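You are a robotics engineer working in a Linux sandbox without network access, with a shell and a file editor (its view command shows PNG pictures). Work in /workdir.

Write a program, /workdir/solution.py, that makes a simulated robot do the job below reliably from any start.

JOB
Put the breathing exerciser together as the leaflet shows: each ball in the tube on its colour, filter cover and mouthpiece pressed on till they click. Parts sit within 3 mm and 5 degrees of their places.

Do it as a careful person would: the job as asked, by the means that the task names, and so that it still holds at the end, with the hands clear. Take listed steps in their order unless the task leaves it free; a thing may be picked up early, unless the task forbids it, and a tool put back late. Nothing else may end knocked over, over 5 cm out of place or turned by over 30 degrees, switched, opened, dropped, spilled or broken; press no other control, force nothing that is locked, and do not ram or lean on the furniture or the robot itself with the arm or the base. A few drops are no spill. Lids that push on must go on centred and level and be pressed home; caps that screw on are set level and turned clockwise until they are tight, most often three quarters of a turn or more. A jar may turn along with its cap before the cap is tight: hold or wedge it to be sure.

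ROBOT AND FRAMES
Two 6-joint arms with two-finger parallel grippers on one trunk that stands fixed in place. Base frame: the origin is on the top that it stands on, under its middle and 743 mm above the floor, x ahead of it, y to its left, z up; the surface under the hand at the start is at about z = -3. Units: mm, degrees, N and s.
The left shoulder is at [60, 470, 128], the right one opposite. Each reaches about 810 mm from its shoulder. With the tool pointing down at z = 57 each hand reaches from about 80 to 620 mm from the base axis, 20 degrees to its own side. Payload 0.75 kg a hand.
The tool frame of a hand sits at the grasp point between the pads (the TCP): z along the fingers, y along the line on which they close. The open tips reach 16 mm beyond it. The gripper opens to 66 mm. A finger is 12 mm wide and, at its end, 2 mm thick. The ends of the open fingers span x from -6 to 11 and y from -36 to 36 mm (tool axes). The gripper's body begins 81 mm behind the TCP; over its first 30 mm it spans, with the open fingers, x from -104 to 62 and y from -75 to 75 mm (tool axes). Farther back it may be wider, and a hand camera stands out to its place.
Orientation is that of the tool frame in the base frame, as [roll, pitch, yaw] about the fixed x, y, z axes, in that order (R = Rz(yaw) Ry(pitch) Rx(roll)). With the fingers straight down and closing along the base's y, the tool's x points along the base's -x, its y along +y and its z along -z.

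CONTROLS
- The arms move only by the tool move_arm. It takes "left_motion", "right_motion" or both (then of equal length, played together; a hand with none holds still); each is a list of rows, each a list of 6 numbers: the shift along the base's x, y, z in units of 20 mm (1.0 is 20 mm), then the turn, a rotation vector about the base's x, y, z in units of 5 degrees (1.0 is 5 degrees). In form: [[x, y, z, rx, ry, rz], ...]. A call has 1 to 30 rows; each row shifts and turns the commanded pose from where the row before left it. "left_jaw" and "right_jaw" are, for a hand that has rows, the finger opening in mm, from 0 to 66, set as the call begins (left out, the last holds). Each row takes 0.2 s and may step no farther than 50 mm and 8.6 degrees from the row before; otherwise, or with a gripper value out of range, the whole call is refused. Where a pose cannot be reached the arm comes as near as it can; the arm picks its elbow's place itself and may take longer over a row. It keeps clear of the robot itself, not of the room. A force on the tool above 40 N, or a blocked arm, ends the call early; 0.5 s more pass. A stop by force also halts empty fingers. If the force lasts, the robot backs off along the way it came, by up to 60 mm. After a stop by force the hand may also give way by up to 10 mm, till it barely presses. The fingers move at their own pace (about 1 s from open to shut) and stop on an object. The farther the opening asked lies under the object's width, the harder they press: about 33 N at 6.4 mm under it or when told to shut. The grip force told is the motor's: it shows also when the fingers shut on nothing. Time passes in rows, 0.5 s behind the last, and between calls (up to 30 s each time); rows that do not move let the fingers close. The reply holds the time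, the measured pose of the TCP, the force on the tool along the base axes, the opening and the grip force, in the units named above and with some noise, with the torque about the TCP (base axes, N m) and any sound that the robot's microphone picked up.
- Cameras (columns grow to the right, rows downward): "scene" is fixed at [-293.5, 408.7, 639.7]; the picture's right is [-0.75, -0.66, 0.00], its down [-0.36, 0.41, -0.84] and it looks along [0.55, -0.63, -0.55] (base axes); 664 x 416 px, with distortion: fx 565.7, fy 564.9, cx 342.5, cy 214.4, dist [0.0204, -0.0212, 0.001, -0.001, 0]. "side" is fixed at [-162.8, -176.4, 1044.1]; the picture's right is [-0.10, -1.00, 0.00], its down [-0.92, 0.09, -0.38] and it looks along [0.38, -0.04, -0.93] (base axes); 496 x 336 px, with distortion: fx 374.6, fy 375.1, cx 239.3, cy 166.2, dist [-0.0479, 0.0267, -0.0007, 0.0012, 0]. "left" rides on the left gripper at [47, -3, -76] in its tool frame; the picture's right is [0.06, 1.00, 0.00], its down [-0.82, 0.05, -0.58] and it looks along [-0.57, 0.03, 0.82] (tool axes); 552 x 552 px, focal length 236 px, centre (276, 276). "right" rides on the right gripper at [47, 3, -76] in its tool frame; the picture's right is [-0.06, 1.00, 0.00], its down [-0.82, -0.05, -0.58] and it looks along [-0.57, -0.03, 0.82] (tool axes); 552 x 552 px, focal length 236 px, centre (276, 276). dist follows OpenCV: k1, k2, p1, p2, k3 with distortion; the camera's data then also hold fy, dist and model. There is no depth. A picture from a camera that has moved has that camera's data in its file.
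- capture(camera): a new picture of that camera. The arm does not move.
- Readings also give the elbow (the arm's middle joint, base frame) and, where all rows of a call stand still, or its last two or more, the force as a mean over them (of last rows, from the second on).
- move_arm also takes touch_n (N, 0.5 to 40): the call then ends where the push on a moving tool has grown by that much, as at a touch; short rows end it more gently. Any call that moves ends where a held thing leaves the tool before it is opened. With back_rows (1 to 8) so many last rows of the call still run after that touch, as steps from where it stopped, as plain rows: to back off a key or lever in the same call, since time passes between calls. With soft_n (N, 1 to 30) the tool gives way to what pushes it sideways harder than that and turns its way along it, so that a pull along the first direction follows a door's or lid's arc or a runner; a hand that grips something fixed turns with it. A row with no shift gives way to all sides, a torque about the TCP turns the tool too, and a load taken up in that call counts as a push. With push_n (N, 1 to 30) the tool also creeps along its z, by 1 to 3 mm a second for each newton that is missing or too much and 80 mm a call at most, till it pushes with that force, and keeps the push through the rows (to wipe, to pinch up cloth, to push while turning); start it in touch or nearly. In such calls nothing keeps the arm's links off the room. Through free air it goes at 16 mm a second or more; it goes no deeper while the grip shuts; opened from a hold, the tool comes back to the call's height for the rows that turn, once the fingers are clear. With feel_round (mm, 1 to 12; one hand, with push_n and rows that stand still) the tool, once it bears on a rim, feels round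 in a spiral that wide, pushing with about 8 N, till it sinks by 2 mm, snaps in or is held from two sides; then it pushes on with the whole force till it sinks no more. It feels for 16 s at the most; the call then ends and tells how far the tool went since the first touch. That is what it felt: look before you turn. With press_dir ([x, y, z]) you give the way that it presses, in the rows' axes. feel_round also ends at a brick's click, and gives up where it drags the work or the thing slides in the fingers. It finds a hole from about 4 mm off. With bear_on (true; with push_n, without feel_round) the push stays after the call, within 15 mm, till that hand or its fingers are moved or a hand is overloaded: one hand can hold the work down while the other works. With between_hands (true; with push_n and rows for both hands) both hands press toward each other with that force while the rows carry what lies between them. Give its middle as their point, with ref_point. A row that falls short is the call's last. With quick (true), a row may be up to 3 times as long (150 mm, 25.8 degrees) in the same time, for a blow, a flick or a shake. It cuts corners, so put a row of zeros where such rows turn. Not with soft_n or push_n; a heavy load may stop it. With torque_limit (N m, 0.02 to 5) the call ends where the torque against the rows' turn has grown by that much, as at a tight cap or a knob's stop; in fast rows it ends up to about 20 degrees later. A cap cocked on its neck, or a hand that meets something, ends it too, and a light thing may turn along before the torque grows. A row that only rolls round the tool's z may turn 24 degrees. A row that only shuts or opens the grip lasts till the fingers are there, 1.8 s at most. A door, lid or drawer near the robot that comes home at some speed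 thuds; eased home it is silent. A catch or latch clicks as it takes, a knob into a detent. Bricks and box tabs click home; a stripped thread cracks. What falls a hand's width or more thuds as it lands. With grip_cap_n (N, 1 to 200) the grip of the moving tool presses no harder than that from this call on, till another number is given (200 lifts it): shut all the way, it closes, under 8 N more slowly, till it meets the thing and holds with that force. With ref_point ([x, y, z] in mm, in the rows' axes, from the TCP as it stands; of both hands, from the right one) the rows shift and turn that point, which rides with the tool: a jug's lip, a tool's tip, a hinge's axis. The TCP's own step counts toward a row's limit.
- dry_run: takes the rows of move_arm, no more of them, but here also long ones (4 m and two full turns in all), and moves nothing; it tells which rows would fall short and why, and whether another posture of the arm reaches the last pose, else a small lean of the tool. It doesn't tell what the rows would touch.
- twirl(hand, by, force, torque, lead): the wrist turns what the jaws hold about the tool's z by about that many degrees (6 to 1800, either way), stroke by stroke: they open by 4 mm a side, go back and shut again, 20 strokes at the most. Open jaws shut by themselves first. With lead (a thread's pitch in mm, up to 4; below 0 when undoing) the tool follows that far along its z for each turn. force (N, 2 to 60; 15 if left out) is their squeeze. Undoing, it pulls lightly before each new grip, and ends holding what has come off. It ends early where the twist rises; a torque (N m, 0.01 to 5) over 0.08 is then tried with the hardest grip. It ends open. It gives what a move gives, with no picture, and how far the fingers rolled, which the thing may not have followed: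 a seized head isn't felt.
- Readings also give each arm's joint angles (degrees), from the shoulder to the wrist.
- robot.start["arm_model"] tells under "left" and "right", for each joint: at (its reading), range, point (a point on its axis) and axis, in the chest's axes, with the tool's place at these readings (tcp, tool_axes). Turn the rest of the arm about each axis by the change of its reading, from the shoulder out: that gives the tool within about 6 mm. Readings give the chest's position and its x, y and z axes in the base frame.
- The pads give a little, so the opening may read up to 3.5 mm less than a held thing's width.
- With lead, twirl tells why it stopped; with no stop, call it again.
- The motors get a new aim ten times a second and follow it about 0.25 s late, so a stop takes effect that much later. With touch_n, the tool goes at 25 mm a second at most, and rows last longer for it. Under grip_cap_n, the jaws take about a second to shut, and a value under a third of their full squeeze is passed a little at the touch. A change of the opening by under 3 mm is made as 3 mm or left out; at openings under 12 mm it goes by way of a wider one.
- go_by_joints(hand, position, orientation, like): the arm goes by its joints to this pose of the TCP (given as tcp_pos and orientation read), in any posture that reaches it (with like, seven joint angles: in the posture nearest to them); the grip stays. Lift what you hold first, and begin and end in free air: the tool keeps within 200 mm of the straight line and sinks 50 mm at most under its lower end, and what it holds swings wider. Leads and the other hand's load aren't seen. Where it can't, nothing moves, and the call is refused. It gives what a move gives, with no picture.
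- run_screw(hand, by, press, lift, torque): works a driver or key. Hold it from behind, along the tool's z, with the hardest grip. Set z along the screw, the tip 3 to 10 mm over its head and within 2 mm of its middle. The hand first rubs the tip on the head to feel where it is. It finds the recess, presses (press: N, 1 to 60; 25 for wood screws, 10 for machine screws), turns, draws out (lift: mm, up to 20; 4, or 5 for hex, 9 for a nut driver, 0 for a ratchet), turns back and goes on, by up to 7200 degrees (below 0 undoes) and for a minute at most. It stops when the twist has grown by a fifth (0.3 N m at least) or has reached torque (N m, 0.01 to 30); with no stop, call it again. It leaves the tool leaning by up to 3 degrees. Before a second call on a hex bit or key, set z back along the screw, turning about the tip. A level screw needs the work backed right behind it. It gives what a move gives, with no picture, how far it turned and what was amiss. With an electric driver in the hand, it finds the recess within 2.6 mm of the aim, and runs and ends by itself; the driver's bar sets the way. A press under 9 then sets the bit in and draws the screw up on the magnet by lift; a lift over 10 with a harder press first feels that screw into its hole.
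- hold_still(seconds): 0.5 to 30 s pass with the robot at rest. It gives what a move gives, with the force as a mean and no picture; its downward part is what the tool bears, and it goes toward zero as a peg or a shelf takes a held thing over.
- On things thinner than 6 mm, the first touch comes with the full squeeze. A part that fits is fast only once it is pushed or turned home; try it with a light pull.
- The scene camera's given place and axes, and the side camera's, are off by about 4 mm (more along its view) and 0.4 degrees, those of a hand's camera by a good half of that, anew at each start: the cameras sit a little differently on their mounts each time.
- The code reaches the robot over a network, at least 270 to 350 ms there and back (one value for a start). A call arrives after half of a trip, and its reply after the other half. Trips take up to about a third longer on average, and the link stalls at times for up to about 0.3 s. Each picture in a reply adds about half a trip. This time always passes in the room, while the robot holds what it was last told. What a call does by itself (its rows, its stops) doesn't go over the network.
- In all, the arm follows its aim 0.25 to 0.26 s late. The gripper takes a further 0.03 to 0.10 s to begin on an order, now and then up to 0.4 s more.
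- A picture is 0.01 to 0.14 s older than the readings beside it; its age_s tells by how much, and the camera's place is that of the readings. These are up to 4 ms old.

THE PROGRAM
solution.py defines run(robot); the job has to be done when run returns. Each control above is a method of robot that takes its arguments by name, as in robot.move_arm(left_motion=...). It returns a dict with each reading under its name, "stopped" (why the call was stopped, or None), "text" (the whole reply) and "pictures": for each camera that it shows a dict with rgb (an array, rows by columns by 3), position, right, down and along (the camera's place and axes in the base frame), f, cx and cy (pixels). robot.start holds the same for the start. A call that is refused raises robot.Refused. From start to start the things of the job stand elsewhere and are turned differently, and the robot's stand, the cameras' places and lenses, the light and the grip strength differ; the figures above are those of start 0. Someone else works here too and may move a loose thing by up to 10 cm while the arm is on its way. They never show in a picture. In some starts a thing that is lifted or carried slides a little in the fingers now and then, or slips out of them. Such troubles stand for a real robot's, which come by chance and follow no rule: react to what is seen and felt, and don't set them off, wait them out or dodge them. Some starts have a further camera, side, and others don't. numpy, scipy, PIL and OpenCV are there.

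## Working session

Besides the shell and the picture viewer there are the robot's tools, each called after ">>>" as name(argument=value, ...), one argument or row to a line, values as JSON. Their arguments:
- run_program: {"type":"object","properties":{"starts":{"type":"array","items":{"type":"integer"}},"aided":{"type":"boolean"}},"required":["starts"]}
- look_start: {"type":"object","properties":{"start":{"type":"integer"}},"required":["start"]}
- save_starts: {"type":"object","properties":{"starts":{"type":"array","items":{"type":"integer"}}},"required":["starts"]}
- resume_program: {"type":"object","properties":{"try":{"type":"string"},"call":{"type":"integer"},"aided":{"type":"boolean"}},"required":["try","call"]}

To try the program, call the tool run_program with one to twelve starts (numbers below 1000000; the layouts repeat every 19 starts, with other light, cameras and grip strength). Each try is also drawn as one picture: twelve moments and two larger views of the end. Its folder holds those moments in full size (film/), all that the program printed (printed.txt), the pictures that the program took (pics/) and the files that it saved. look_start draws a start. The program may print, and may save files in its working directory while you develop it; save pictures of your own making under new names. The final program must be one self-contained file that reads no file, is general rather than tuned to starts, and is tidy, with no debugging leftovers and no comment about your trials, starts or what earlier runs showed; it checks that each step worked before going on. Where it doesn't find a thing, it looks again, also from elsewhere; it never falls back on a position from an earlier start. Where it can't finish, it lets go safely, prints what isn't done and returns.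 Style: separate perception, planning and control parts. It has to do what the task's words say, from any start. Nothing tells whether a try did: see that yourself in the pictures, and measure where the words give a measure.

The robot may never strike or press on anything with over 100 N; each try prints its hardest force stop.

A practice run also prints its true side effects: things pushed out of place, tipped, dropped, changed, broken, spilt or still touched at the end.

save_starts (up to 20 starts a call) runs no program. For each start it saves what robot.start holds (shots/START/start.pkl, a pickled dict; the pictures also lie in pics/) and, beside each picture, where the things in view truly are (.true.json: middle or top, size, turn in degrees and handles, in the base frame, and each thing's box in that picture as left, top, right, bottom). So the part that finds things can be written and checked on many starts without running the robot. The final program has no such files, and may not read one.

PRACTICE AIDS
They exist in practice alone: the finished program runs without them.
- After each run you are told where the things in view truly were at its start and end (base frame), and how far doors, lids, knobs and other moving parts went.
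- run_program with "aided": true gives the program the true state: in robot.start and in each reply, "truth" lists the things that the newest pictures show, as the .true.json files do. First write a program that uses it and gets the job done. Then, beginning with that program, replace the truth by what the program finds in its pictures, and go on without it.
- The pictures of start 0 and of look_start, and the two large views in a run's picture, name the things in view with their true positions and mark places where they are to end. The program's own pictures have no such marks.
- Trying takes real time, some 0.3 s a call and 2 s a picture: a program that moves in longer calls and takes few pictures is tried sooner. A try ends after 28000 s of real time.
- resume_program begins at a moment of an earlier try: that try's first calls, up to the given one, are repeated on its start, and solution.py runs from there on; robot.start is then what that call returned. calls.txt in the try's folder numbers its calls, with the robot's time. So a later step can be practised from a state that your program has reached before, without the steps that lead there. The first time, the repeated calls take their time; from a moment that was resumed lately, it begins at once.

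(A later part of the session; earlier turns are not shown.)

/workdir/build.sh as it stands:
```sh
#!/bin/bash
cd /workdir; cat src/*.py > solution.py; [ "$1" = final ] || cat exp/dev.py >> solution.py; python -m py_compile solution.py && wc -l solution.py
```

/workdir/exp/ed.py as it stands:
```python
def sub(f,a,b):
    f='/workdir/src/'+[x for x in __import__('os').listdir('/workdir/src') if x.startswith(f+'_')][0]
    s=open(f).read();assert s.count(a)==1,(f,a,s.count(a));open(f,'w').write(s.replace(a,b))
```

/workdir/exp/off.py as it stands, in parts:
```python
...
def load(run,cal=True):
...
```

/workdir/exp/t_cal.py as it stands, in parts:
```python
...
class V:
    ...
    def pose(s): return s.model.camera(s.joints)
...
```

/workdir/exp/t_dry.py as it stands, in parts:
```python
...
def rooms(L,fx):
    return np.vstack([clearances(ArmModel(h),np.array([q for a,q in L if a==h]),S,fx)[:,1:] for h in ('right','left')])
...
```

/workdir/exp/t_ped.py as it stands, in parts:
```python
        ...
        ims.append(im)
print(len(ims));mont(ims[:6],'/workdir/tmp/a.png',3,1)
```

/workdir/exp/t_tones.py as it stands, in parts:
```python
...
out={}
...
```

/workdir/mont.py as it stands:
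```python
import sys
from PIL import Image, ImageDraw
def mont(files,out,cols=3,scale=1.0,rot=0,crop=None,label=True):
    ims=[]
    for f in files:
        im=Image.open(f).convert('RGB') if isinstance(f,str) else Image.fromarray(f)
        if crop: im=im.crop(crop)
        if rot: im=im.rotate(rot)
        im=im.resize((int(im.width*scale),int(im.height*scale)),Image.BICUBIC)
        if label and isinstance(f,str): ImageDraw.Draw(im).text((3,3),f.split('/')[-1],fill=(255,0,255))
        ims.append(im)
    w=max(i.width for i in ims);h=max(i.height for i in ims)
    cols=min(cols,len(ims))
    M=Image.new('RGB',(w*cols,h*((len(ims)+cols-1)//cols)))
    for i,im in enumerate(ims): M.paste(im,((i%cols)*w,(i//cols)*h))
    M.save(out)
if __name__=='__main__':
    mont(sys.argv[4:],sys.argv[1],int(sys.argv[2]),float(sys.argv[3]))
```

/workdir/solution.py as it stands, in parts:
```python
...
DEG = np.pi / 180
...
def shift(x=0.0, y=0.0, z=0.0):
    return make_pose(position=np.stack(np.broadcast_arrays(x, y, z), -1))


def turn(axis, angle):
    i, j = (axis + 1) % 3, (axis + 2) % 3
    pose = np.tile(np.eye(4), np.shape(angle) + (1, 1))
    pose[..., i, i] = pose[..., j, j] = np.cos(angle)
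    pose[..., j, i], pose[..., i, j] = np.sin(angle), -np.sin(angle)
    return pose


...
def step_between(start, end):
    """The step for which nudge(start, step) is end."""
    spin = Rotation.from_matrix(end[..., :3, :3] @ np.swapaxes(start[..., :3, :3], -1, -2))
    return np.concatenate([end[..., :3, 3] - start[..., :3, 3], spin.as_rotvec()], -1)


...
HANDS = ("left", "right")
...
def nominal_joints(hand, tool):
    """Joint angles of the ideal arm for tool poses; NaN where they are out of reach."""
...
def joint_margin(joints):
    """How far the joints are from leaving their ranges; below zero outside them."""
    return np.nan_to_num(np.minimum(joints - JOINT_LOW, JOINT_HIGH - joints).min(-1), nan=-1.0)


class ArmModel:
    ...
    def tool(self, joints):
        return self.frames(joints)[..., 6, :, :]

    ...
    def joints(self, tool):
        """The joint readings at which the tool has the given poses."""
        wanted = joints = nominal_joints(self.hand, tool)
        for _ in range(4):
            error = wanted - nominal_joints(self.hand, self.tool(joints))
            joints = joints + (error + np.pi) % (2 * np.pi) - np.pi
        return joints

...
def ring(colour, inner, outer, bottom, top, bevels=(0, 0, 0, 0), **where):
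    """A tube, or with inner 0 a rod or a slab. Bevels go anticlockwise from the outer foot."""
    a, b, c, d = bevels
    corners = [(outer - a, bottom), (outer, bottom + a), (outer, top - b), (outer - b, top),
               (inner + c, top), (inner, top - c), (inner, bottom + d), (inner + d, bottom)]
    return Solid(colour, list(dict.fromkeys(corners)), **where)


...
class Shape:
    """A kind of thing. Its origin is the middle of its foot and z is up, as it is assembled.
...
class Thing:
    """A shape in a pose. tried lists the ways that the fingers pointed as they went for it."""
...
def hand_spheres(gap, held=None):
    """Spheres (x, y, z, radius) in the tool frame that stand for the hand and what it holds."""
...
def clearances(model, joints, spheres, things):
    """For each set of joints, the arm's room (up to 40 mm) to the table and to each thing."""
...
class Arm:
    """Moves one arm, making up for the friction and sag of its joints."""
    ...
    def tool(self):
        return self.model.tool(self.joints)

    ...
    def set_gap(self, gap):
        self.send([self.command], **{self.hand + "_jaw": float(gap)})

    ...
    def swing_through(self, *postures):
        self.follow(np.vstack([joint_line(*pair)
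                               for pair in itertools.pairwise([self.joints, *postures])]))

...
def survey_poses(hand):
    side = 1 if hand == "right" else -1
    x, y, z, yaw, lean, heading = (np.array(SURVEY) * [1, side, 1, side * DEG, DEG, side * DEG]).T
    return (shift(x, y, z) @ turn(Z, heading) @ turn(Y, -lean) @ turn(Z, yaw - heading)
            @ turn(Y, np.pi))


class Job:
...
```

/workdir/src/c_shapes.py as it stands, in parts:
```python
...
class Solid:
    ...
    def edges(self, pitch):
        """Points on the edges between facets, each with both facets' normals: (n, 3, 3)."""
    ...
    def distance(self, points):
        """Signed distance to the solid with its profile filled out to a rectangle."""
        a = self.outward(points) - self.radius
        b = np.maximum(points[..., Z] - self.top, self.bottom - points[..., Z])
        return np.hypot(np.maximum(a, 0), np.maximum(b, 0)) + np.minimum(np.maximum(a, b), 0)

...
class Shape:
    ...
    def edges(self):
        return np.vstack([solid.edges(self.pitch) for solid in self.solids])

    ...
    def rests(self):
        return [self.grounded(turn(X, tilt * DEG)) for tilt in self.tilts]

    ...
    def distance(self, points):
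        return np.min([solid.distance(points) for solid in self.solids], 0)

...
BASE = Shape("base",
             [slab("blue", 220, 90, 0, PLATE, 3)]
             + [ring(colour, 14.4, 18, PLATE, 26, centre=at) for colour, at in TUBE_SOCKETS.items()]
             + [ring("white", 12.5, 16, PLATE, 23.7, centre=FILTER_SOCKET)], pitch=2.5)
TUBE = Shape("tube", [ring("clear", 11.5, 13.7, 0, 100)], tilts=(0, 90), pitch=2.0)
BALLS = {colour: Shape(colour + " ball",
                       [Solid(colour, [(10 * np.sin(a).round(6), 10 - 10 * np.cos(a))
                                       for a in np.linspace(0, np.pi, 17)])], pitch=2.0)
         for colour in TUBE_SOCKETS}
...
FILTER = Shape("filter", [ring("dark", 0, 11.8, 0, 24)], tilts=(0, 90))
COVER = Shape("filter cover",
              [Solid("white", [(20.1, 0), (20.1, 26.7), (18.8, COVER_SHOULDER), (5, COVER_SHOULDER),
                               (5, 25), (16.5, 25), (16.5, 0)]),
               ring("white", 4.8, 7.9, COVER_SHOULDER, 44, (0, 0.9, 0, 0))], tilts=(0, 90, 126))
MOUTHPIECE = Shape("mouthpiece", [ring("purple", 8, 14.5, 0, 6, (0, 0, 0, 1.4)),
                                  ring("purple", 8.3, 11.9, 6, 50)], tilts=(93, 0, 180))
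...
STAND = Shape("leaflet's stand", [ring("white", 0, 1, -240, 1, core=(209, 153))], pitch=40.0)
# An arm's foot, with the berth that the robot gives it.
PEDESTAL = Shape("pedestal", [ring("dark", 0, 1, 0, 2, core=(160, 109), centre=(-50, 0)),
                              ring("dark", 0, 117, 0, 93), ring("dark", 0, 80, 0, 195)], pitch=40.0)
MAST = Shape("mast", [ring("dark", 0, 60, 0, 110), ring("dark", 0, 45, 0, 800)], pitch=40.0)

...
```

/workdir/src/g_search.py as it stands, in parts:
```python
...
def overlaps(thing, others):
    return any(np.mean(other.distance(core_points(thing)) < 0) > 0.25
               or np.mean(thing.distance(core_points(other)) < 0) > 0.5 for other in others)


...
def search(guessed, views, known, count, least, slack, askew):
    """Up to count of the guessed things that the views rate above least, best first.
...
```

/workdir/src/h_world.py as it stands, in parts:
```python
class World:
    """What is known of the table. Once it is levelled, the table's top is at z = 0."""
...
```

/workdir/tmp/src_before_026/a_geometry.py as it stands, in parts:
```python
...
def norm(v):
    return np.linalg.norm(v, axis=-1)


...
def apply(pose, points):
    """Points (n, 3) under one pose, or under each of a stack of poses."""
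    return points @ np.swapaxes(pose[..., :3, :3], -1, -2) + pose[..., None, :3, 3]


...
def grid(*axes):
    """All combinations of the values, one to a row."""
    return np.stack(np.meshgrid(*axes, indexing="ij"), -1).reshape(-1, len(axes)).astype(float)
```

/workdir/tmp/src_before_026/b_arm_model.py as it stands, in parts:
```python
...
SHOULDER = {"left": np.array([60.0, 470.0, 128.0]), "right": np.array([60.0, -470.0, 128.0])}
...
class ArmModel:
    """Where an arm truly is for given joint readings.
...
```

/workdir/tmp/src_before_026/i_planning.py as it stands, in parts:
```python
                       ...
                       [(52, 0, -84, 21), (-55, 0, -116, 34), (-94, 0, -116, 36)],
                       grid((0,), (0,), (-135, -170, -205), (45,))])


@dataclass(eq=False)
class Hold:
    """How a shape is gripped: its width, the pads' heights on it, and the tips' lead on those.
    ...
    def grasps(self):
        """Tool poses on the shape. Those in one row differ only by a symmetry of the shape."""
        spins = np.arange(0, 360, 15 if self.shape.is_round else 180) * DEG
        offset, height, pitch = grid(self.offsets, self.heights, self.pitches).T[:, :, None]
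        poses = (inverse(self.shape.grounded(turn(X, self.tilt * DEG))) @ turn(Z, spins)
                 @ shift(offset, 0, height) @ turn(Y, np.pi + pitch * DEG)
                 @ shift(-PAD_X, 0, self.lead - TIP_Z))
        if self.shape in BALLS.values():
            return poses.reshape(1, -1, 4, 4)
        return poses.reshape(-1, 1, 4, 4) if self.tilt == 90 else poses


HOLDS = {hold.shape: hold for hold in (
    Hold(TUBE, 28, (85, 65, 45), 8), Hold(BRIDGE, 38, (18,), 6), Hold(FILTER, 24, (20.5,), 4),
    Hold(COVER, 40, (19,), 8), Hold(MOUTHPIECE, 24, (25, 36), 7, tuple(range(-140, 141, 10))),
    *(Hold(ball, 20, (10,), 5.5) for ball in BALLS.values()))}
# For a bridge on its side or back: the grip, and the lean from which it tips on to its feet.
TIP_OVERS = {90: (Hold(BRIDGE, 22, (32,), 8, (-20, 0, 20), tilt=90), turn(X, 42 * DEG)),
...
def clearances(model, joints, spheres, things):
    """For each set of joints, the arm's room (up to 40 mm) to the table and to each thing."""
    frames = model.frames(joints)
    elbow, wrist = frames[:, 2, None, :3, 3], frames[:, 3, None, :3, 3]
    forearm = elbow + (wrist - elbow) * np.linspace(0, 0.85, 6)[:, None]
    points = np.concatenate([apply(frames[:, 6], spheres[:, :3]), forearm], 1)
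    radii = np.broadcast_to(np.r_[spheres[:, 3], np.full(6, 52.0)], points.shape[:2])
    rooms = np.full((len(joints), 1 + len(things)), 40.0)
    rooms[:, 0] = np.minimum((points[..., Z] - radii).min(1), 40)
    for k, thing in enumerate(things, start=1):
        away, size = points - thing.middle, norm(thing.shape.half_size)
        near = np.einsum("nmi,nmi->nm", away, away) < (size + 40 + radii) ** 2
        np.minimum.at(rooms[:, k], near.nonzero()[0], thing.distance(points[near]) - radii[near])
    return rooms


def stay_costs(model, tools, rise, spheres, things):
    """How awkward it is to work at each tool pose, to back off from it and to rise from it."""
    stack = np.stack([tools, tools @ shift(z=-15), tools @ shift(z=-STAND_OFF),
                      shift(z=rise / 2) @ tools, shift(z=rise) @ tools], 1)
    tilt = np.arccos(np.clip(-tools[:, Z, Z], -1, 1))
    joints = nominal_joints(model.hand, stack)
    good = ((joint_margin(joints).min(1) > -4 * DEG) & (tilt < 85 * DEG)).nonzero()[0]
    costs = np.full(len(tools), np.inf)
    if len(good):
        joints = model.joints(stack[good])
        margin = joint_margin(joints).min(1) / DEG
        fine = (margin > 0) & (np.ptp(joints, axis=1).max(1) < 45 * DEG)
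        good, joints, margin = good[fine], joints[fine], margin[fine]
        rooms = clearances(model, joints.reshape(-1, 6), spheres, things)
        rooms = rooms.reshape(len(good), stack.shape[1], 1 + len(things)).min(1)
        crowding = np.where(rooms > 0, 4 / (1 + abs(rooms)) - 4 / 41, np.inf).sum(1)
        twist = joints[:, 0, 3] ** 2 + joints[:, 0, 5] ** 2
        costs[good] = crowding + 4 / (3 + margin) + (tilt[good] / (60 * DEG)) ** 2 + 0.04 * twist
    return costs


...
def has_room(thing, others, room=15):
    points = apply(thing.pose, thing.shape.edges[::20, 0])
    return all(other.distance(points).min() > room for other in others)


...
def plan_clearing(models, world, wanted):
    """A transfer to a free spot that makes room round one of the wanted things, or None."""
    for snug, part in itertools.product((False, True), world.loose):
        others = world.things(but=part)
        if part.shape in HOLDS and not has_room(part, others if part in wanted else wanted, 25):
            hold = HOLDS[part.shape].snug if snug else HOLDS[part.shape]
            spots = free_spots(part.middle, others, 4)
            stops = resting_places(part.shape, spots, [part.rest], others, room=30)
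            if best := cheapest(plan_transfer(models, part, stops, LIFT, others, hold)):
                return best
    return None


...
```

```bash
cd /workdir && for s in 5712 5717; do echo == $s; grep "PICK\|INJECT\|SETBACK\|refresh" runs/027_start$s/dev.txt | sed 's/base\[[^]]*\]t. //; s/drying board\[[^]]*\]t. //' | cut -c1-300 | tail -18; done; cat exp/e_dry.py | head -60; cat exp/t_dry3.py | head -40
```

```text
== 5712
[ 46    91] PICK tube left cost 0.3 [221.7  83.2  50.2] -> [287.  -13.1  61.8] tilt 10 10 held [18.5  0.  91.7]
[ 92   175] PICK tube left cost 0.4 [257.2 167.1  50. ] -> [211.2 -61.7  60.9] tilt 10 10 held [18.5  0.  91.7]
[107   198] INJECT tube [214.8  -7.7 161.1]
[107   198] SETBACK the tube was dropped on purpose
[119   216] refresh 4.7s bridge[ 347.5 -149.3   11. ]t0 mouthpiece[ 438.2 -385.5   13.1]t93 red ball[230.7 283.   10.5]t0 yellow ball[463.  211.2   8.8]t0 green ball[436.1 -13.   10.3]t0 filter[ 444.7 -104.2   12. ]t0 tube[294.5 420.8  50. ]t0 filter cover[ 293.3 -356.2   21.2]t1
[119   216] PICK tube left cost 0.4 [294.5 420.8  50. ] -> [211.4 -61.6  61.4] tilt 10 10 held [18.5 -0.  91.7]
[204   360] refresh 6.2s bridge[ 347.4 -149.1   11.2]t0 mouthpiece[ 437.4 -385.2   14.3]t93 yellow ball[461.9 211.   10.2]t0 green ball[435.6 -13.   10.5]t0 filter[ 444.3 -104.2   12.2]t0 filter cover[ 293.3 -356.6   22.4]t0 tube[130.  332.6  15.1]t90
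[205   378] PICK tube left cost 2.7 [130.  332.6  15.1] -> [170.  60.  50.] tilt 40 50 held [68.8  0.  62.6]
[227   417] PICK tube right cost 0.5 [170.  60.  50.] -> [249.6 -38.3  61.8] tilt 10 10 held [18.5  0.  91.7]
[268   466] PICK green ball right cost 1.8 [435.6 -13.   10.5] -> [210.8 -61.6 119.4] tilt 10 0 held [ 5.5 -0.  20.4]
[293   503] PICK yellow ball left cost 2.3 [461.9 211.   10.2] -> [249.5 -38.5 119.6] tilt 10 10 held [ 5.5  0.  20.4]
[362   627] refresh 2.3s bridge[ 347.3 -149.1   10.9]t0 mouthpiece[ 437.5 -385.2   13.2]t93 filter[ 444.2 -104.3   11.9]t1 filter cover[ 293.  -356.5   21.2]t0
[410   721] refresh 2.5s bridge[ 347.3 -149.1   11. ]t0 mouthpiece[ 437.6 -385.2   13.9]t94 filter[ 444.4 -104.2   11.7]t1 filter cover[ 293.1 -356.6   22.3]t0
[458   816] refresh 2.4s bridge[ 347.4 -149.1   11.1]t0 mouthpiece[ 437.9 -385.2   13.9]t93 filter[ 444.3 -104.4   12.1]t1 filter cover[ 293.4 -356.6   22.3]t0
[506   912] refresh 2.4s bridge[ 347.3 -149.    11. ]t0 mouthpiece[ 437.6 -385.4   13.6]t93 filter[ 444.3 -104.2   11.9]t1 filter cover[ 293.1 -356.6   21.1]t0
[554  1007] refresh 2.4s bridge[ 347.4 -149.3   11.3]t0 mouthpiece[ 437.8 -385.4   13.9]t93 filter[ 444.4 -104.3   12. ]t1 filter cover[ 293.3 -356.6   22.1]t0
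[602  1100] refresh 2.4s bridge[ 347.3 -149.1   10.9]t0 mouthpiece[ 437.8 -385.2   13.7]t94 filter[ 444.4 -104.2   11.6]t1 filter cover[ 293.1 -356.4   22.1]t0
[650  1194] refresh 2.4s bridge[ 347.1 -149.1   11.1]t0 mouthpiece[ 437.6 -385.2   13.9]t94 filter[ 444.4 -104.3   11.6]t1 filter cover[ 293.2 -356.4   22.4]t0
== 5717
[240   370] refresh 2.0s bridge[ 448.  -444.8   11.3]t0 mouthpiece[ 382.2 -318.6   13.2]t93 red ball[544.2 153.9   9.3]t0 filter[ 391.3 -102.7   11.9]t0 filter cover[ 220.6 -388.9   21.3]t0 yellow ball[ 440.6 -207.     9.8]t0
[240   370] PICK yellow ball right cost 1.6 [ 440.6 -207.     9.8] -> [ 232.6 -164.4  120.5] tilt 0 0 held [ 3.7  0.  20.6]
[263   405] PICK red ball left cost 2.9 [544.2 153.9   9.3] -> [ 241.6 -120.5  120. ] tilt 10 30 held [ 5.5  0.  20.4]
[286   443] PICK bridge right cost 0.8 [ 448.  -444.8   11.3] -> [ 233.1 -164.4  112.3] tilt 0 0 held [ 3.7  0.  28. ]
[347   520] PICK filter right cost 1.5 [ 391.3 -102.7   11.9] -> [ 211.5 -270.    24.7] tilt 10 10 held [ 7.3  0.  32.2]
[384   565] PICK filter cover right cost 1.9 [ 220.6 -388.9   21.3] -> [ 212.  -270.2   34.3] tilt 20 20 held [-2.8  0.  25.9]
[431   633] PICK mouthpiece right cost 3.2 [ 382.2 -318.6   13.2] -> [ 211.8 -270.8   65.2] tilt 43 50 held [-15.5  -0.   25.1]
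[449   658] INJECT mouthpiece [ 210.7 -367.3   95.9]
[449   658] SETBACK the mouthpiece was dropped on purpose
[461   682] refresh 3.8s mouthpiece[ 169.4 -411.    13.9]t93
[507   773] refresh 1.8s mouthpiece[ 169.3 -410.8   13.3]t93
[553   861] refresh 1.8s mouthpiece[ 168.6 -410.8   13.4]t93
[599   949] refresh 2.1s mouthpiece[ 169.3 -410.9   12.3]t93
[645  1040] refresh 1.7s mouthpiece[ 169.2 -411.    13.6]t93
[691  1128] refresh 1.9s mouthpiece[ 168.6 -410.7   13.7]t93
[737  1217] refresh 1.9s mouthpiece[ 169.4 -410.9   12.8]t93
[783  1304] refresh 1.8s mouthpiece[ 169.3 -410.8   12.7]t93
[829  1392] refresh 1.7s mouthpiece[ 169.3 -411.    12.4]t93

import pickle,re
def run(robot):
    job=Job(robot);rng=np.random.default_rng(0);out=[]
    tours = {hand: job.models[hand].joints(survey_poses(hand)) for hand in HANDS}
    for hand, arm in job.arms.items():
        drawn_in = np.r_[arm.joints[0], tours[hand][0, 1:]]
        arm.follow(np.vstack([joint_line(arm.joints, drawn_in),joint_line(drawn_in, tours[hand][0])]))
    for hand,N in (('right',520),('left',200)):
        arm=job.arms[hand];s=1 if hand=='right' else -1;n=0
        while n<N:
            x,y,z=rng.uniform(-20,330),s*rng.uniform(-700,150),rng.choice([15,15,40,80,130,200,280])
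            lean,head,yaw=rng.uniform(0,80)*DEG,rng.uniform(0,6.28),rng.uniform(0,6.28)
            T=shift(x,y,z)@turn(Z,head)@turn(Y,-lean)@turn(Z,yaw-head)@turn(Y,np.pi)
            q=nominal_joints(hand,T)
            if joint_margin(q)<-3*DEG: continue
            r=clearances(arm.ideal,q[None],hand_spheres(66),job.world.fixtures)[0]
            if r[0]<0 or (r[1:].min()>39 and q[2]<150*DEG and rng.random()<.8): continue
            n+=1
            qs=arm.command+(q-arm.command)*(1-np.linspace(1,0,31)**1.7)[:,None];P=arm.ideal.tool(qs)
            rows=step_between(P[:-1],P[1:])/Arm.ROW_UNITS
            try: t=robot.dry_run(**{hand+'_motion':rows.round(5).tolist()})['text']
            except robot.Refused as e: t='REF '+str(e)
            out.append((hand,qs,t))
    pickle.dump(out,open('dry.pkl','wb'))
__name__='x'
exec(open('/workdir/exp/t_dry.py').read())
from scipy.optimize import least_squares
re_=rooms(edge,W.fixtures);edge=[e for e,r in zip(edge,re_) if r[0]>39];rg=rooms(good,W.fixtures);good=[e for e,r in zip(good,rg) if r[0]>0]
def rel(L,waist): return np.array([(turn(Z,-q[0]) if waist else np.eye(4))@shift(*-SHOULDER[h][:2])@ArmModel(h).tool(q) for h,q in L])
rng=np.random.default_rng(1)
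for waist in (0,1):
  E,G=rel(edge,waist),rel(good,waist);G=G[norm(apply(G,np.array([(0,0,-50.)]))[:,0,:2])<230]
  def d(p,T):
    s=np.linspace(0,1,8)[:,None]
    P=apply(T,np.vstack([p[0:3]*s+p[3:6]*(1-s),p[9:12]*s+p[12:15]*(1-s)]));r=np.r_[np.full(8,p[6]),np.full(8,p[15])]
    return (np.sqrt((P[...,0]-p[8])**2+P[...,1]**2+np.maximum(P[...,2]-p[7],0)**2)-r).min(1)
  best=[]
  for t in range(6):
    p0=np.array([0,0,-30,0,0,-120,150,120,0, 0,0,-110,-70,0,-110,130.])+rng.normal(0,12,16)
    r=least_squares(lambda p:np.r_[d(p,E),np.minimum(d(p,G),0)*.5,(p-p0)*.01],p0,loss='soft_l1',f_scale=3,max_nfev=60);best.append((r.cost,r.x))
  c,p=min(best,key=lambda b:b[0]);print(waist,round(c),p.round(),np.percentile(d(p,E),(0,5,25,50,75,95,100)),np.percentile(d(p,G),(0,.5,2)))
```

View /workdir/runs/027_start5712/film.png

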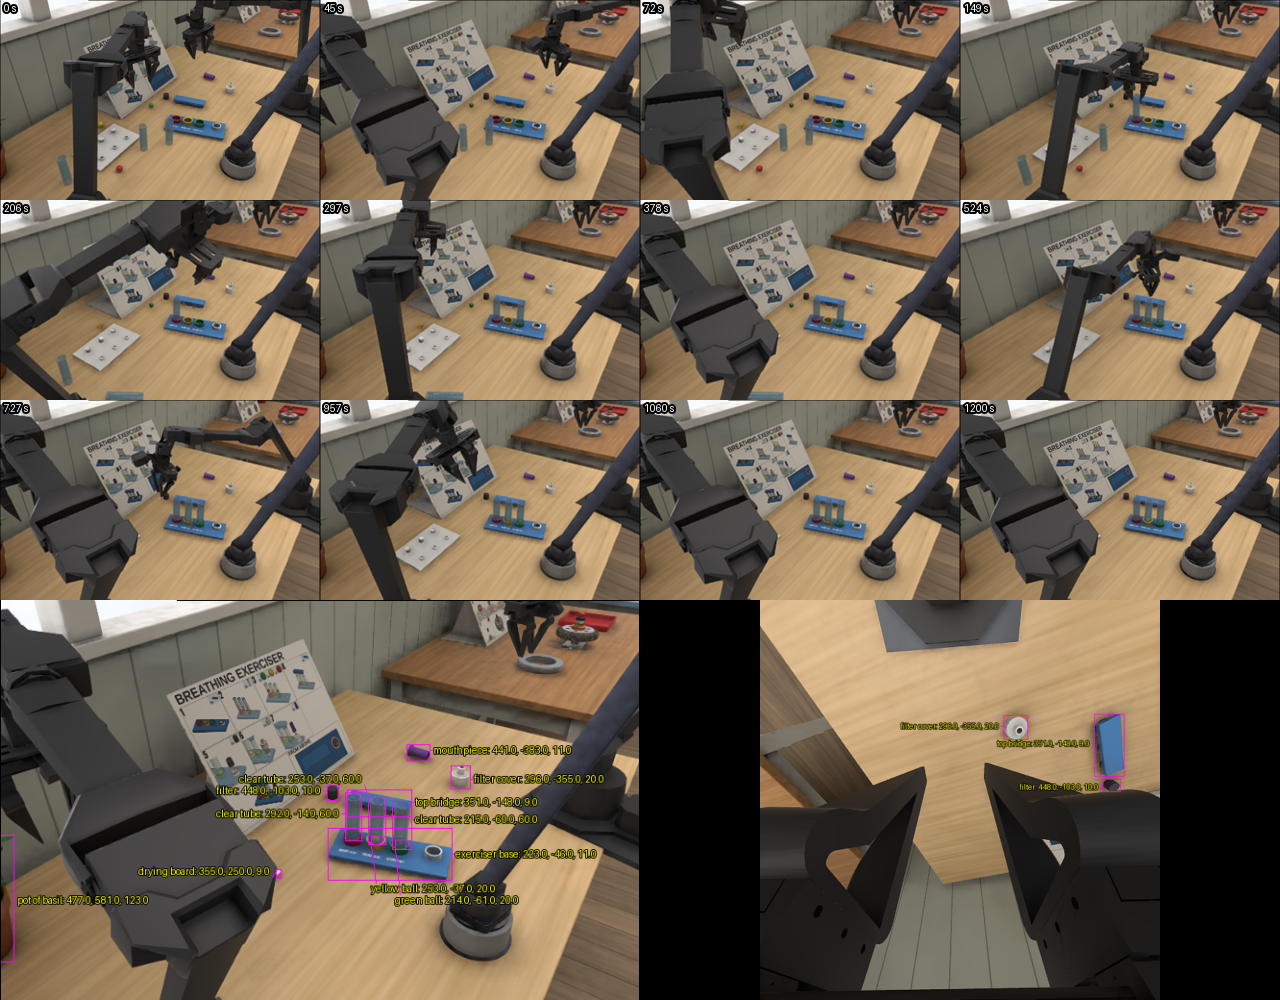

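```bash
cd /workdir && cat exp/t_dry.py | head -30; cat > exp/e_dry2.py <<'E'

import pickle,re
def run(robot):
    job=Job(robot);rng=np.random.default_rng(0);out=[]
    tours = {hand: job.models[hand].joints(survey_poses(hand)) for hand in HANDS}
    for hand, arm in job.arms.items():
        arm.swing_through(np.r_[arm.joints[0], tours[hand][0, 1:]], tours[hand][0])
    thin=Thing(Shape('p',[ring('dark',0,85,0,93),ring('dark',0,70,0,195)],pitch=40.),shift(60,-470))
    arm=job.arms['right'];n=0;arm.set_gap(39)
    while n<400:
        a,r=rng.uniform(-20,110)*DEG,rng.uniform(100,135)
        lean,head,yaw=rng.uniform(0,70)*DEG,a+np.pi+rng.uniform(-1.5,1.5),rng.uniform(0,6.28)
        T=shift(60+r*np.cos(a),-470+r*np.sin(a),5)@turn(Z,head)@turn(Y,-lean)@turn(Z,yaw-head)@turn(Y,np.pi)@shift(z=-16)
        q=nominal_joints('right',T)
        if joint_margin(q)<-3*DEG or clearances(arm.ideal,q[None],hand_spheres(39),[thin])[0][1]<0: continue
        n+=1
        q1=nominal_joints('right',T@shift(z=-60))
        qs=np.vstack([np.linspace(arm.command,q1,11),np.linspace(q1,q,21)[1:]]);P=arm.ideal.tool(qs)
        rows=step_between(P[:-1],P[1:])/Arm.ROW_UNITS
        try: t=robot.dry_run(right_motion=rows.round(5).tolist())['text']
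        except robot.Refused as e: t='REF '+str(e)
        out.append(('right',qs,t))
    pickle.dump(out,open('dry.pkl','wb'))
E
./build.sh final; cat exp/e_dry2.py >> solution.py
```

```text
exec(open('/workdir/exp/off.py').read())
import re,collections
D=pickle.load(open('runs/013_start5/dry.pkl','rb'))
W=World();good=[];edge=[]
for h,qs,t in D:
    m=re.search(r'\(row (\d+):.*?short by ([\d.]+) mm and ([\d.]+)',t);M=ArmModel(h)
    if not m: good+= [(h,q) for q in qs[-12:]];continue
    k=int(m[1]);good+=[(h,q) for q in qs[max(1,k-4):k]]
    st=step_between(M.tool(qs[k-1]),M.tool(qs[k]));f=np.clip(float(m[2])/norm(st[:3]),0,1)
    edge.append((h,qs[k]+(qs[k-1]-qs[k])*f))
S=hand_spheres(66)
def rooms(L,fx):
    return np.vstack([clearances(ArmModel(h),np.array([q for a,q in L if a==h]),S,fx)[:,1:] for h in ('right','left')])
if __name__=='__main__':
  re_,rg=rooms(edge,W.fixtures),rooms(good,W.fixtures)
  print(len(edge),len(good))
  for k,n in enumerate(('mast','pedL','pedR')):
    e=re_[(re_.argmin(1)==k)&(re_.min(1)<40),k];print(n,len(e),np.percentile(e,(0,10,50,90,100)),'good min',np.sort(rg[:,k])[:3])
  print('none',(re_.min(1)>=40).sum())
  for (h,q),r in zip(edge,re_):
    if r.min()>6:
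        T=ArmModel(h).tool(q);P=apply(T,S[:,:3]);k=r.argmin();d=W.fixtures[k].distance(P)-S[:,3];i=d.argmin()
        print(h[0],(q/DEG).round(),r.round(),S[i].round(),(P[i]-W.fixtures[k].pose[:3,3]).round())
2317 solution.py
```

>>> run_program(
  starts=[5701],
  aided=true,
)

```text
start 5701: the program ran to its end; ended at 126 s after 403 calls; force stops 0; side effects: none; picture: runs/028_start5701/film.png
truly, at the start (base frame, mm): exerciser base middle [254.0, -63.0, 7.0], turned -19.0 degrees; clear tube middle [254.0, 370.0, 44.0], turned -140.0 degrees; red ball middle [232.0, 156.0, 4.0], turned -46.0 degrees; clear tube middle [306.0, 283.0, 44.0], turned -60.0 degrees; yellow ball middle [372.0, 71.0, 4.0], turned 158.0 degrees; clear tube middle [230.0, 262.0, 44.0], turned 172.0 degrees; green ball middle [410.0, 14.0, 4.0], turned 54.0 degrees; top bridge middle [466.0, -92.0, 5.0], turned -145.0 degrees; filter middle [390.0, -223.0, 6.0], turned 136.0 degrees; filter cover middle [256.0, -257.0, 16.0], turned 135.0 degrees; mouthpiece middle [317.0, -362.0, 7.0], turned 61.0 degrees; exerciser leaflet middle [657.0, 36.0, 127.0], turned -93.0 degrees; drying board middle [471.0, 295.0, 5.0], turned -93.0 degrees
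truly, at the end (base frame, mm): exerciser base middle [254.0, -63.0, 7.0], turned -19.0 degrees; clear tube middle [254.0, 370.0, 44.0], turned -140.0 degrees; red ball middle [232.0, 156.0, 4.0], turned -46.0 degrees; clear tube middle [306.0, 283.0, 44.0], turned -60.0 degrees; yellow ball middle [372.0, 71.0, 4.0], turned 158.0 degrees; clear tube middle [230.0, 262.0, 44.0], turned 172.0 degrees; green ball middle [410.0, 14.0, 4.0], turned 54.0 degrees; top bridge middle [466.0, -92.0, 5.0], turned -145.0 degrees; filter middle [390.0, -223.0, 6.0], turned 136.0 degrees; filter cover middle [256.0, -257.0, 16.0], turned 135.0 degrees; mouthpiece middle [317.0, -362.0, 7.0], turned 61.0 degrees; drying board middle [471.0, 295.0, 5.0], turned -93.0 degrees
```

```bash
cd /workdir && cat > exp/t_dry4.py <<'E'
exec(open('/workdir/exp/off.py').read())
import re,collections
D=pickle.load(open('runs/028_start5701/dry.pkl','rb'));M=ArmModel('right');S=hand_spheres(39)
print(collections.Counter(re.sub(r'[\d.]+','#',t)[:230] for _,_,t in D).most_common(5))
good=[];edge=[]
for h,qs,t in D:
    m=re.search(r'\(row (\d+):.*?short by ([\d.]+) mm and ([\d.]+)',t)
    if not m: good.append(qs[-1]);continue
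    k=int(m[1]);st=step_between(M.tool(qs[k-1]),M.tool(qs[k]));f=np.clip(float(m[2])/norm(st[:3]),0,1)
    edge.append(qs[k]+(qs[k-1]-qs[k])*f)
good,edge=np.array(good),np.array(edge);print(len(good),len(edge))
P=[Thing(PEDESTAL,shift(60,-470))]
for nm,Q in(('good',good),('edge',edge)):
    T=M.tool(Q);tip=apply(T,np.array([(0,0,16.)]))[:,0]-[60,-470,0]
    print(nm,'room',np.percentile(clearances(M,Q,S,P)[:,1],(0,5,25,50,75,95,100)),'tip r',np.percentile(norm(tip[:,:2]),(0,5,25,50,75,95,100)))
im=np.full((900,900,3),255,np.uint8)
def px(r,z): return int((r-60)*7),int(880-z*4)
for Q,c in((good,(0,160,0)),(edge,(255,0,0))):
  for T in M.tool(Q):
    p=apply(T,S[:,:3])-[60,-470,0];r=norm(p[:,:2])-S[:,3];o=np.argsort(p[:,2]);z=p[o,2];r=r[o]
    H=cv2.convexHull(np.int32([px(a,b) for a,b in zip(r,z)]))
    cv2.polylines(im,[H],True,c,1)
for r in range(60,190,10): cv2.putText(im,str(r),px(r,-3),0,.4,(0,0,0));cv2.line(im,px(r,0),px(r,220),(200,200,255))
for z in range(0,220,20): cv2.putText(im,str(z),px(60,z),0,.4,(0,0,0))
mont([im],'/workdir/tmp/a.png',1,1)
E
python exp/t_dry4.py
```

```text
[('every row is in reach', 172), ("right hand would fall short: row #, #, #, #, #, #, #, # (row #: the arm would meet the robot's body; short by # mm and # degrees; no clear posture reaches the last pose from here)", 16), ("right hand would fall short: row #, #, #, #, #, #, # (row #: the arm would meet the robot's body; short by # mm and # degrees; no clear posture reaches the last pose from here)", 16), ("right hand would fall short: row #, #, #, #, #, #, #, #, #, #, #, #, # (row #: the arm would meet the robot's body; short by # mm and # degrees; no clear posture reaches the last pose from here)", 12), ("right hand would fall short: row #, #, #, #, #, # (row #: the arm would meet the robot's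 body; short by # mm and # degrees; no clear posture reaches the last pose from here)", 12)]
172 228
good room [-22.05 -18.02 -10.63  -7.35  -1.82   5.48  15.28] tip r [101.01 105.17 116.96 123.46 129.5  133.59 134.68]
edge room [-22.99 -16.47 -10.51  -6.46  -3.12  -0.18   5.84] tip r [106.71 112.99 121.48 128.35 133.14 140.44 144.89]
```

View /workdir/tmp/a.png

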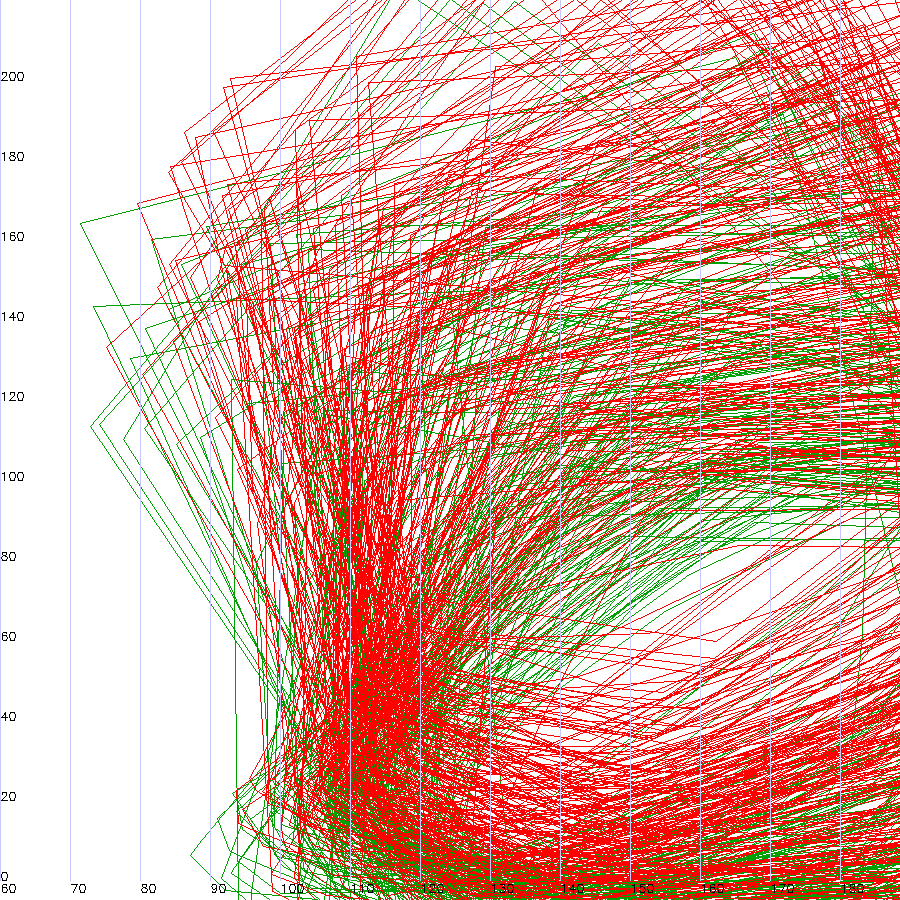

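```bash
cd /workdir && cat >> exp/t_dry4.py <<'E'
ims=[]
for z0,z1 in ((-20,12),(12,35),(35,80)):
  im=np.full((600,600,3),255,np.uint8)
  q=lambda p:(int(200+p[0]*3),int(400-p[1]*3))
  cv2.circle(im,q((0,0)),351,(0,0,255));a=(np.arange(8)+.5)*np.pi/4;cv2.polylines(im,[np.int32([q(p) for p in 102/np.cos(np.pi/8)*np.c_[np.cos(a),np.sin(a)]])],True,(0,0,0))
  for T in M.tool(good):
    p=apply(T,S[S[:,3]<10,:3])-[60,-470,0]
    for x in p[(p[:,2]>z0)&(p[:,2]<z1)]: cv2.circle(im,q(x),1,(0,160,0),-1)
  for T in M.tool(edge):
    p=apply(T,S[:,:3])-[60,-470,0];d=P[0].distance(p+[60,-470,0])-S[:,3]*(S[:,3]>10);i=d.argmin()
    if z0<p[i,2]<z1 and S[i,3]<10: cv2.circle(im,q(p[i]),3,(255,0,0),-1)
  ims.append(im)
mont(ims,'/workdir/tmp/a.png',3,.9)
E
python exp/t_dry4.py >/dev/null
```

```text
(no output)
```

View /workdir/tmp/a.png

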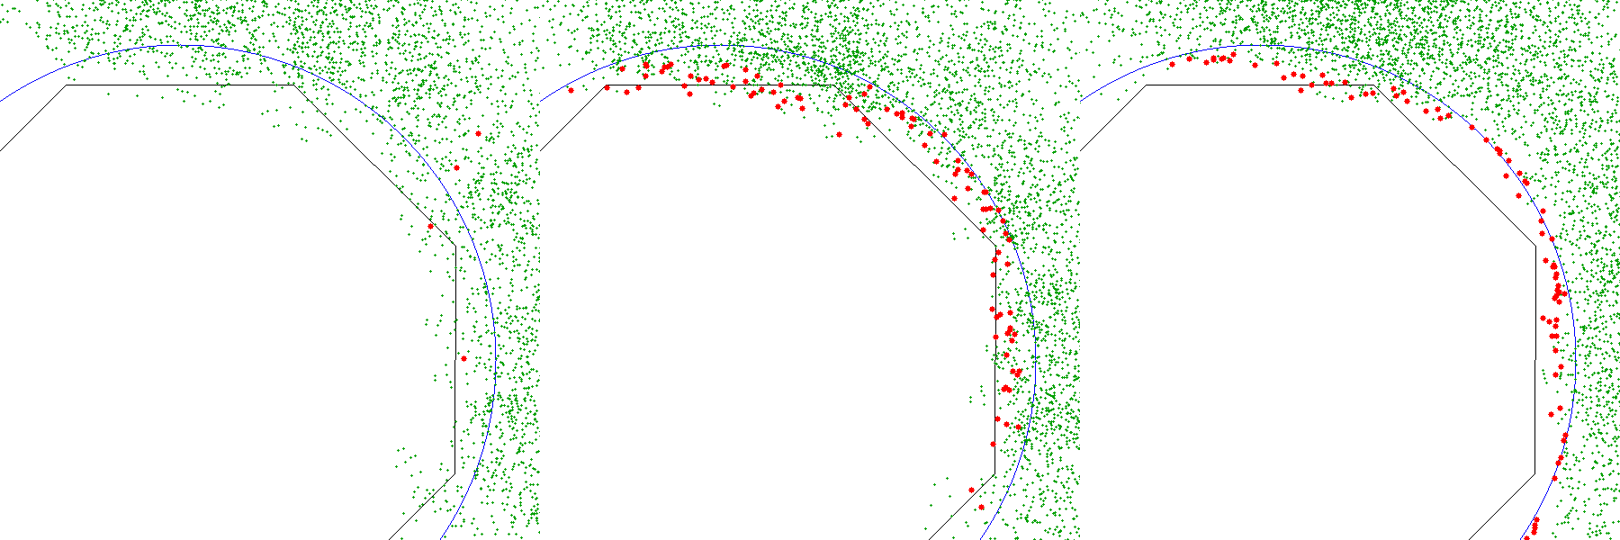

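```bash
cd /workdir && cat >> exp/t_dry4.py <<'E'
bad=np.array([qs[-1] for h,qs,t in D if 'short' in t])
for sol in ([(117,0,93)],[(117,22,93)],[(111,14,93),(117,28,93)],[(108,16,93),(115,28,93)],[(108,18,93),(116,32,93)],[(116,28,93)]):
    P=[Thing(Shape('b',[ring('dark',0,*s) for s in sol+[(102,0,12),(80,0,195)]],pitch=40.),shift(60,-470))]
    g,e,b=(clearances(M,Q,S,P)[:,1] for Q in (good,edge,bad));print(sol,'good passed',(g>0).sum(),'bad passed',(b>0).sum(),'edge>0',(e>0).sum(),'edge>3',(e>3).sum())
E
python exp/t_dry4.py | tail -6
```

```text
[(117, 0, 93)] good passed 30 bad passed 0 edge>0 13 edge>3 2
[(117, 22, 93)] good passed 42 bad passed 0 edge>0 13 edge>3 2
[(111, 14, 93), (117, 28, 93)] good passed 53 bad passed 0 edge>0 13 edge>3 2
[(108, 16, 93), (115, 28, 93)] good passed 69 bad passed 0 edge>0 44 edge>3 7
[(108, 18, 93), (116, 32, 93)] good passed 79 bad passed 0 edge>0 30 edge>3 3
[(116, 28, 93)] good passed 66 bad passed 0 edge>0 24 edge>3 3
```

```bash
cd /workdir && cat > tmp/e.py <<'E'
exec(open('exp/ed.py').read())
sub('c','''# An arm's foot, with the berth that the robot gives it.
''','''# An arm's foot, and the berth that the robot gives it.
''')
sub('c','''ring("dark", 0, 117, 0, 93), ring("dark", 0, 80, 0, 195)], pitch=40.0)
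''','''ring("dark", 0, 103, 0, 12), ring("dark", 0, 80, 0, 195)], pitch=40.0)
BERTH = Shape("berth", [ring("dark", 0, 117, 30, 93)], pitch=40.0)
''')
sub('i','''                       grid((0,), (0,), (-135, -170, -205), (45,))])
''','''                       grid((0,), (0,), (-135, -170, -205), (45,))])
BERTHS = [Thing(BERTH, shift(*SHOULDER[hand][:2])) for hand in HANDS]
''')
sub('i','''    """For each set of joints, the arm's room (up to 40 mm) to the table and to each thing."""
    frames = model.frames(joints)
''','''    """For each set of joints, the arm's room (up to 40 mm) to the table, each thing and berth."""
    frames, things = model.frames(joints), things + BERTHS
''')
sub('i','''rooms.reshape(len(good), stack.shape[1], 1 + len(things))''','''rooms.reshape(len(good), stack.shape[1], rooms.shape[1])''')
sub('i','''15 if self.shape.is_round else 180) * DEG''','''15 if self.shape.is_round and not self.tilt else 180) * DEG''')
sub('i','''# For a bridge on its side or back''','''# The grips for getting parts out of tight spots. The last take them by their ends, as they lie.
CLEARING_HOLDS = [*HOLDS.values(), *(hold.snug for hold in HOLDS.values()),
                  *(Hold(shape, shape.height, (HOLDS[shape].width / 2,), 4, tilt=90, play=9)
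                    for shape in (FILTER, COVER, MOUTHPIECE))]
# For a bridge on its side or back''')
sub('i','''    for snug, part in itertools.product((False, True), world.loose):
        others = world.things(but=part)
        if part.shape in HOLDS and not has_room(part, others if part in wanted else wanted, 25):
            hold = HOLDS[part.shape].snug if snug else HOLDS[part.shape]
''','''    for hold, part in itertools.product(CLEARING_HOLDS, world.loose):
        others = world.things(but=part)
        if part.shape is hold.shape and not has_room(part, others if part in wanted else wanted, 25):
''')
E
python tmp/e.py; awk 'length>100' src/*.py; cat > exp/t_ped2.py <<'E'
exec(open('/workdir/exp/off.py').read())
models={h:ArmModel(h,m.nominal_mount) for h,m in load('025_start22')[1].items()}
rng=np.random.default_rng(0);N=np.c_[np.cos(np.arange(8)*np.pi/4),np.sin(np.arange(8)*np.pi/4)]
for sh in (MOUTHPIECE,BALLS['red'],FILTER,TUBE,COVER):
    ok=[]
    for a in np.arange(0,100,12)*DEG:
        rest=sh.rests[0] if sh in (MOUTHPIECE,BALLS['red']) else sh.rests[1]
        yaw=np.round(a/(np.pi/4))*np.pi/4
        for r in range(100,200):
            x=Thing(sh,shift(60+r*np.cos(a),-470+r*np.sin(a))@turn(Z,yaw)@rest);p=apply(x.pose,sh.edges[:,0]);p=p[p[:,2]<13]
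            if (((p[:,:2]-[60,-470])@N.T).max(1)>102).all():break
        w=World();w.loose=[Thing(BASE,shift(250,0)),x];t=plan_clearing(models,w,[x])
        ok.append(('!' if overlaps(x,w.fixtures) else '')+(f'{t.cost:.0f}/{CLEARING_HOLDS.index(t.held.hold)//8}' if t else '-'))
    print(' ',sh.name,ok,flush=True)
E
python exp/t_ped2.py
```

```text
        if part.shape is hold.shape and not has_room(part, others if part in wanted else wanted, 25):
  mouthpiece ['-', '-', '-', '-', '-', '-', '-', '-', '-']
  red ball ['-', '-', '-', '-', '-', '-', '-', '-', '-']
  filter ['-', '-', '-', '-', '-', '-', '-', '-', '-']
  tube ['-', '-', '3/1', '-', '-', '-', '5/1', '-', '-']
  filter cover ['4/2', '-', '-', '-', '-', '-', '-', '-', '-']
```

```bash
cd /workdir && cat > exp/t_ped3.py <<'E'
exec(open('/workdir/exp/off.py').read())
m=ArmModel('right')
N=np.c_[np.cos(np.arange(8)*np.pi/4),np.sin(np.arange(8)*np.pi/4)]
for sh in (MOUTHPIECE,BALLS['red'],FILTER,COVER):
    for a in np.arange(0,100,24)*DEG:
        rest=sh.rests[0] if sh in (MOUTHPIECE,BALLS['red']) else sh.rests[1]
        yaw=np.round(a/(np.pi/4))*np.pi/4
        for r in range(100,200):
            x=Thing(sh,shift(60+r*np.cos(a),-470+r*np.sin(a))@turn(Z,yaw)@rest);p=apply(x.pose,sh.edges[:,0]);p=p[p[:,2]<13]
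            if (((p[:,:2]-[60,-470])@N.T).max(1)>102).all():break
        h=[h for h in CLEARING_HOLDS if h.shape is sh][-1];T=(x.pose@h.grasps).reshape(-1,4,4)
        st=np.stack([T,T@shift(z=-15),T@shift(z=-60),shift(z=14)@T,shift(z=28)@T],1);q=nominal_joints('right',st);g=joint_margin(q).min(1)>0
        R=clearances(m,q[g].reshape(-1,6),hand_spheres(h.opening),World().fixtures).reshape(g.sum(),5,-1)
        k=R.min((1,2)).argmax();k2=R[:,:3].min((1,2)).argmax()
        print(sh.name,round(a/DEG),r,'tilt',round(np.degrees(np.arccos(-T[g][k][2,2]))),R[k][:,[3,5]].T.round().ravel(),'| no rise',R[k2][:3].min().round(1))
E
python exp/t_ped3.py
```

```text
mouthpiece 0 117 tilt 20 [ 4.  9. 24.  4.  4. -3.  2. 17. -3. -3.] | no rise 2.5
mouthpiece 24 125 tilt 30 [ 4. 17. 40. 15. 28. -2.  2. 24. -4. -6.] | no rise 1.6
mouthpiece 48 117 tilt 20 [ 1.  8. 24.  3.  3. -3.  2. 16. -3. -4.] | no rise 0.8
mouthpiece 72 123 tilt 30 [ 6. 19. 40. 15. 28. -2.  2. 23. -4. -7.] | no rise 1.7
mouthpiece 96 117 tilt 20 [ 3.  8. 23.  3.  3. -5.  0. 15. -5. -6.] | no rise 2.5
red ball 0 112 tilt 30 [ 3. 15. 40. 12. 18. -4.  0. 19. -7. -9.] | no rise -1.6
red ball 24 120 tilt 40 [ 2. 13. 40. 16. 27.  5.  8. 35. -1. -4.] | no rise 1.9
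red ball 48 113 tilt 30 [ 2. 15. 40. 12. 19. -4.  0. 20. -7. -9.] | no rise -1.4
red ball 72 118 tilt 40 [ 2. 16. 40. 15. 26.  4.  7. 33. -1. -5.] | no rise 1.9
red ball 96 113 tilt 30 [ 3. 15. 40. 12. 19. -4. -0. 19. -8. -9.] | no rise -1.9
filter 0 114 tilt 20 [ 0.  6. 21.  0.  0. -8. -3. 12. -8. -8.] | no rise 0.1
filter 24 122 tilt 30 [ 3. 16. 40. 15. 27. -3.  1. 22. -5. -7.] | no rise -0.1
filter 48 114 tilt 20 [ 0.  6. 21.  0.  0. -9. -4. 11. -9. -9.] | no rise -0.8
filter 72 120 tilt 30 [ 6. 18. 40. 14. 25. -3.  0. 21. -6. -8.] | no rise -0.7
filter 96 115 tilt 20 [ 2.  7. 22.  2.  2. -9. -4. 11. -9. -9.] | no rise -0.8
filter cover 0 121 tilt 20 [ 7. 13. 28.  7.  7.  1.  5. 20.  0.  0.] | no rise 4.7
filter cover 24 129 tilt 30 [11. 24. 40. 24. 34.  1.  5. 28. -2. -2.] | no rise 2.6
filter cover 48 121 tilt 20 [ 7. 13. 28.  7.  7. -1.  4. 19. -1. -1.] | no rise 4.0
filter cover 72 127 tilt 30 [13. 27. 40. 24. 32.  0.  5. 27. -3. -3.] | no rise 2.4
filter cover 96 122 tilt 20 [ 9. 14. 29.  9.  9. -1.  4. 19. -2. -2.] | no rise 3.7
```

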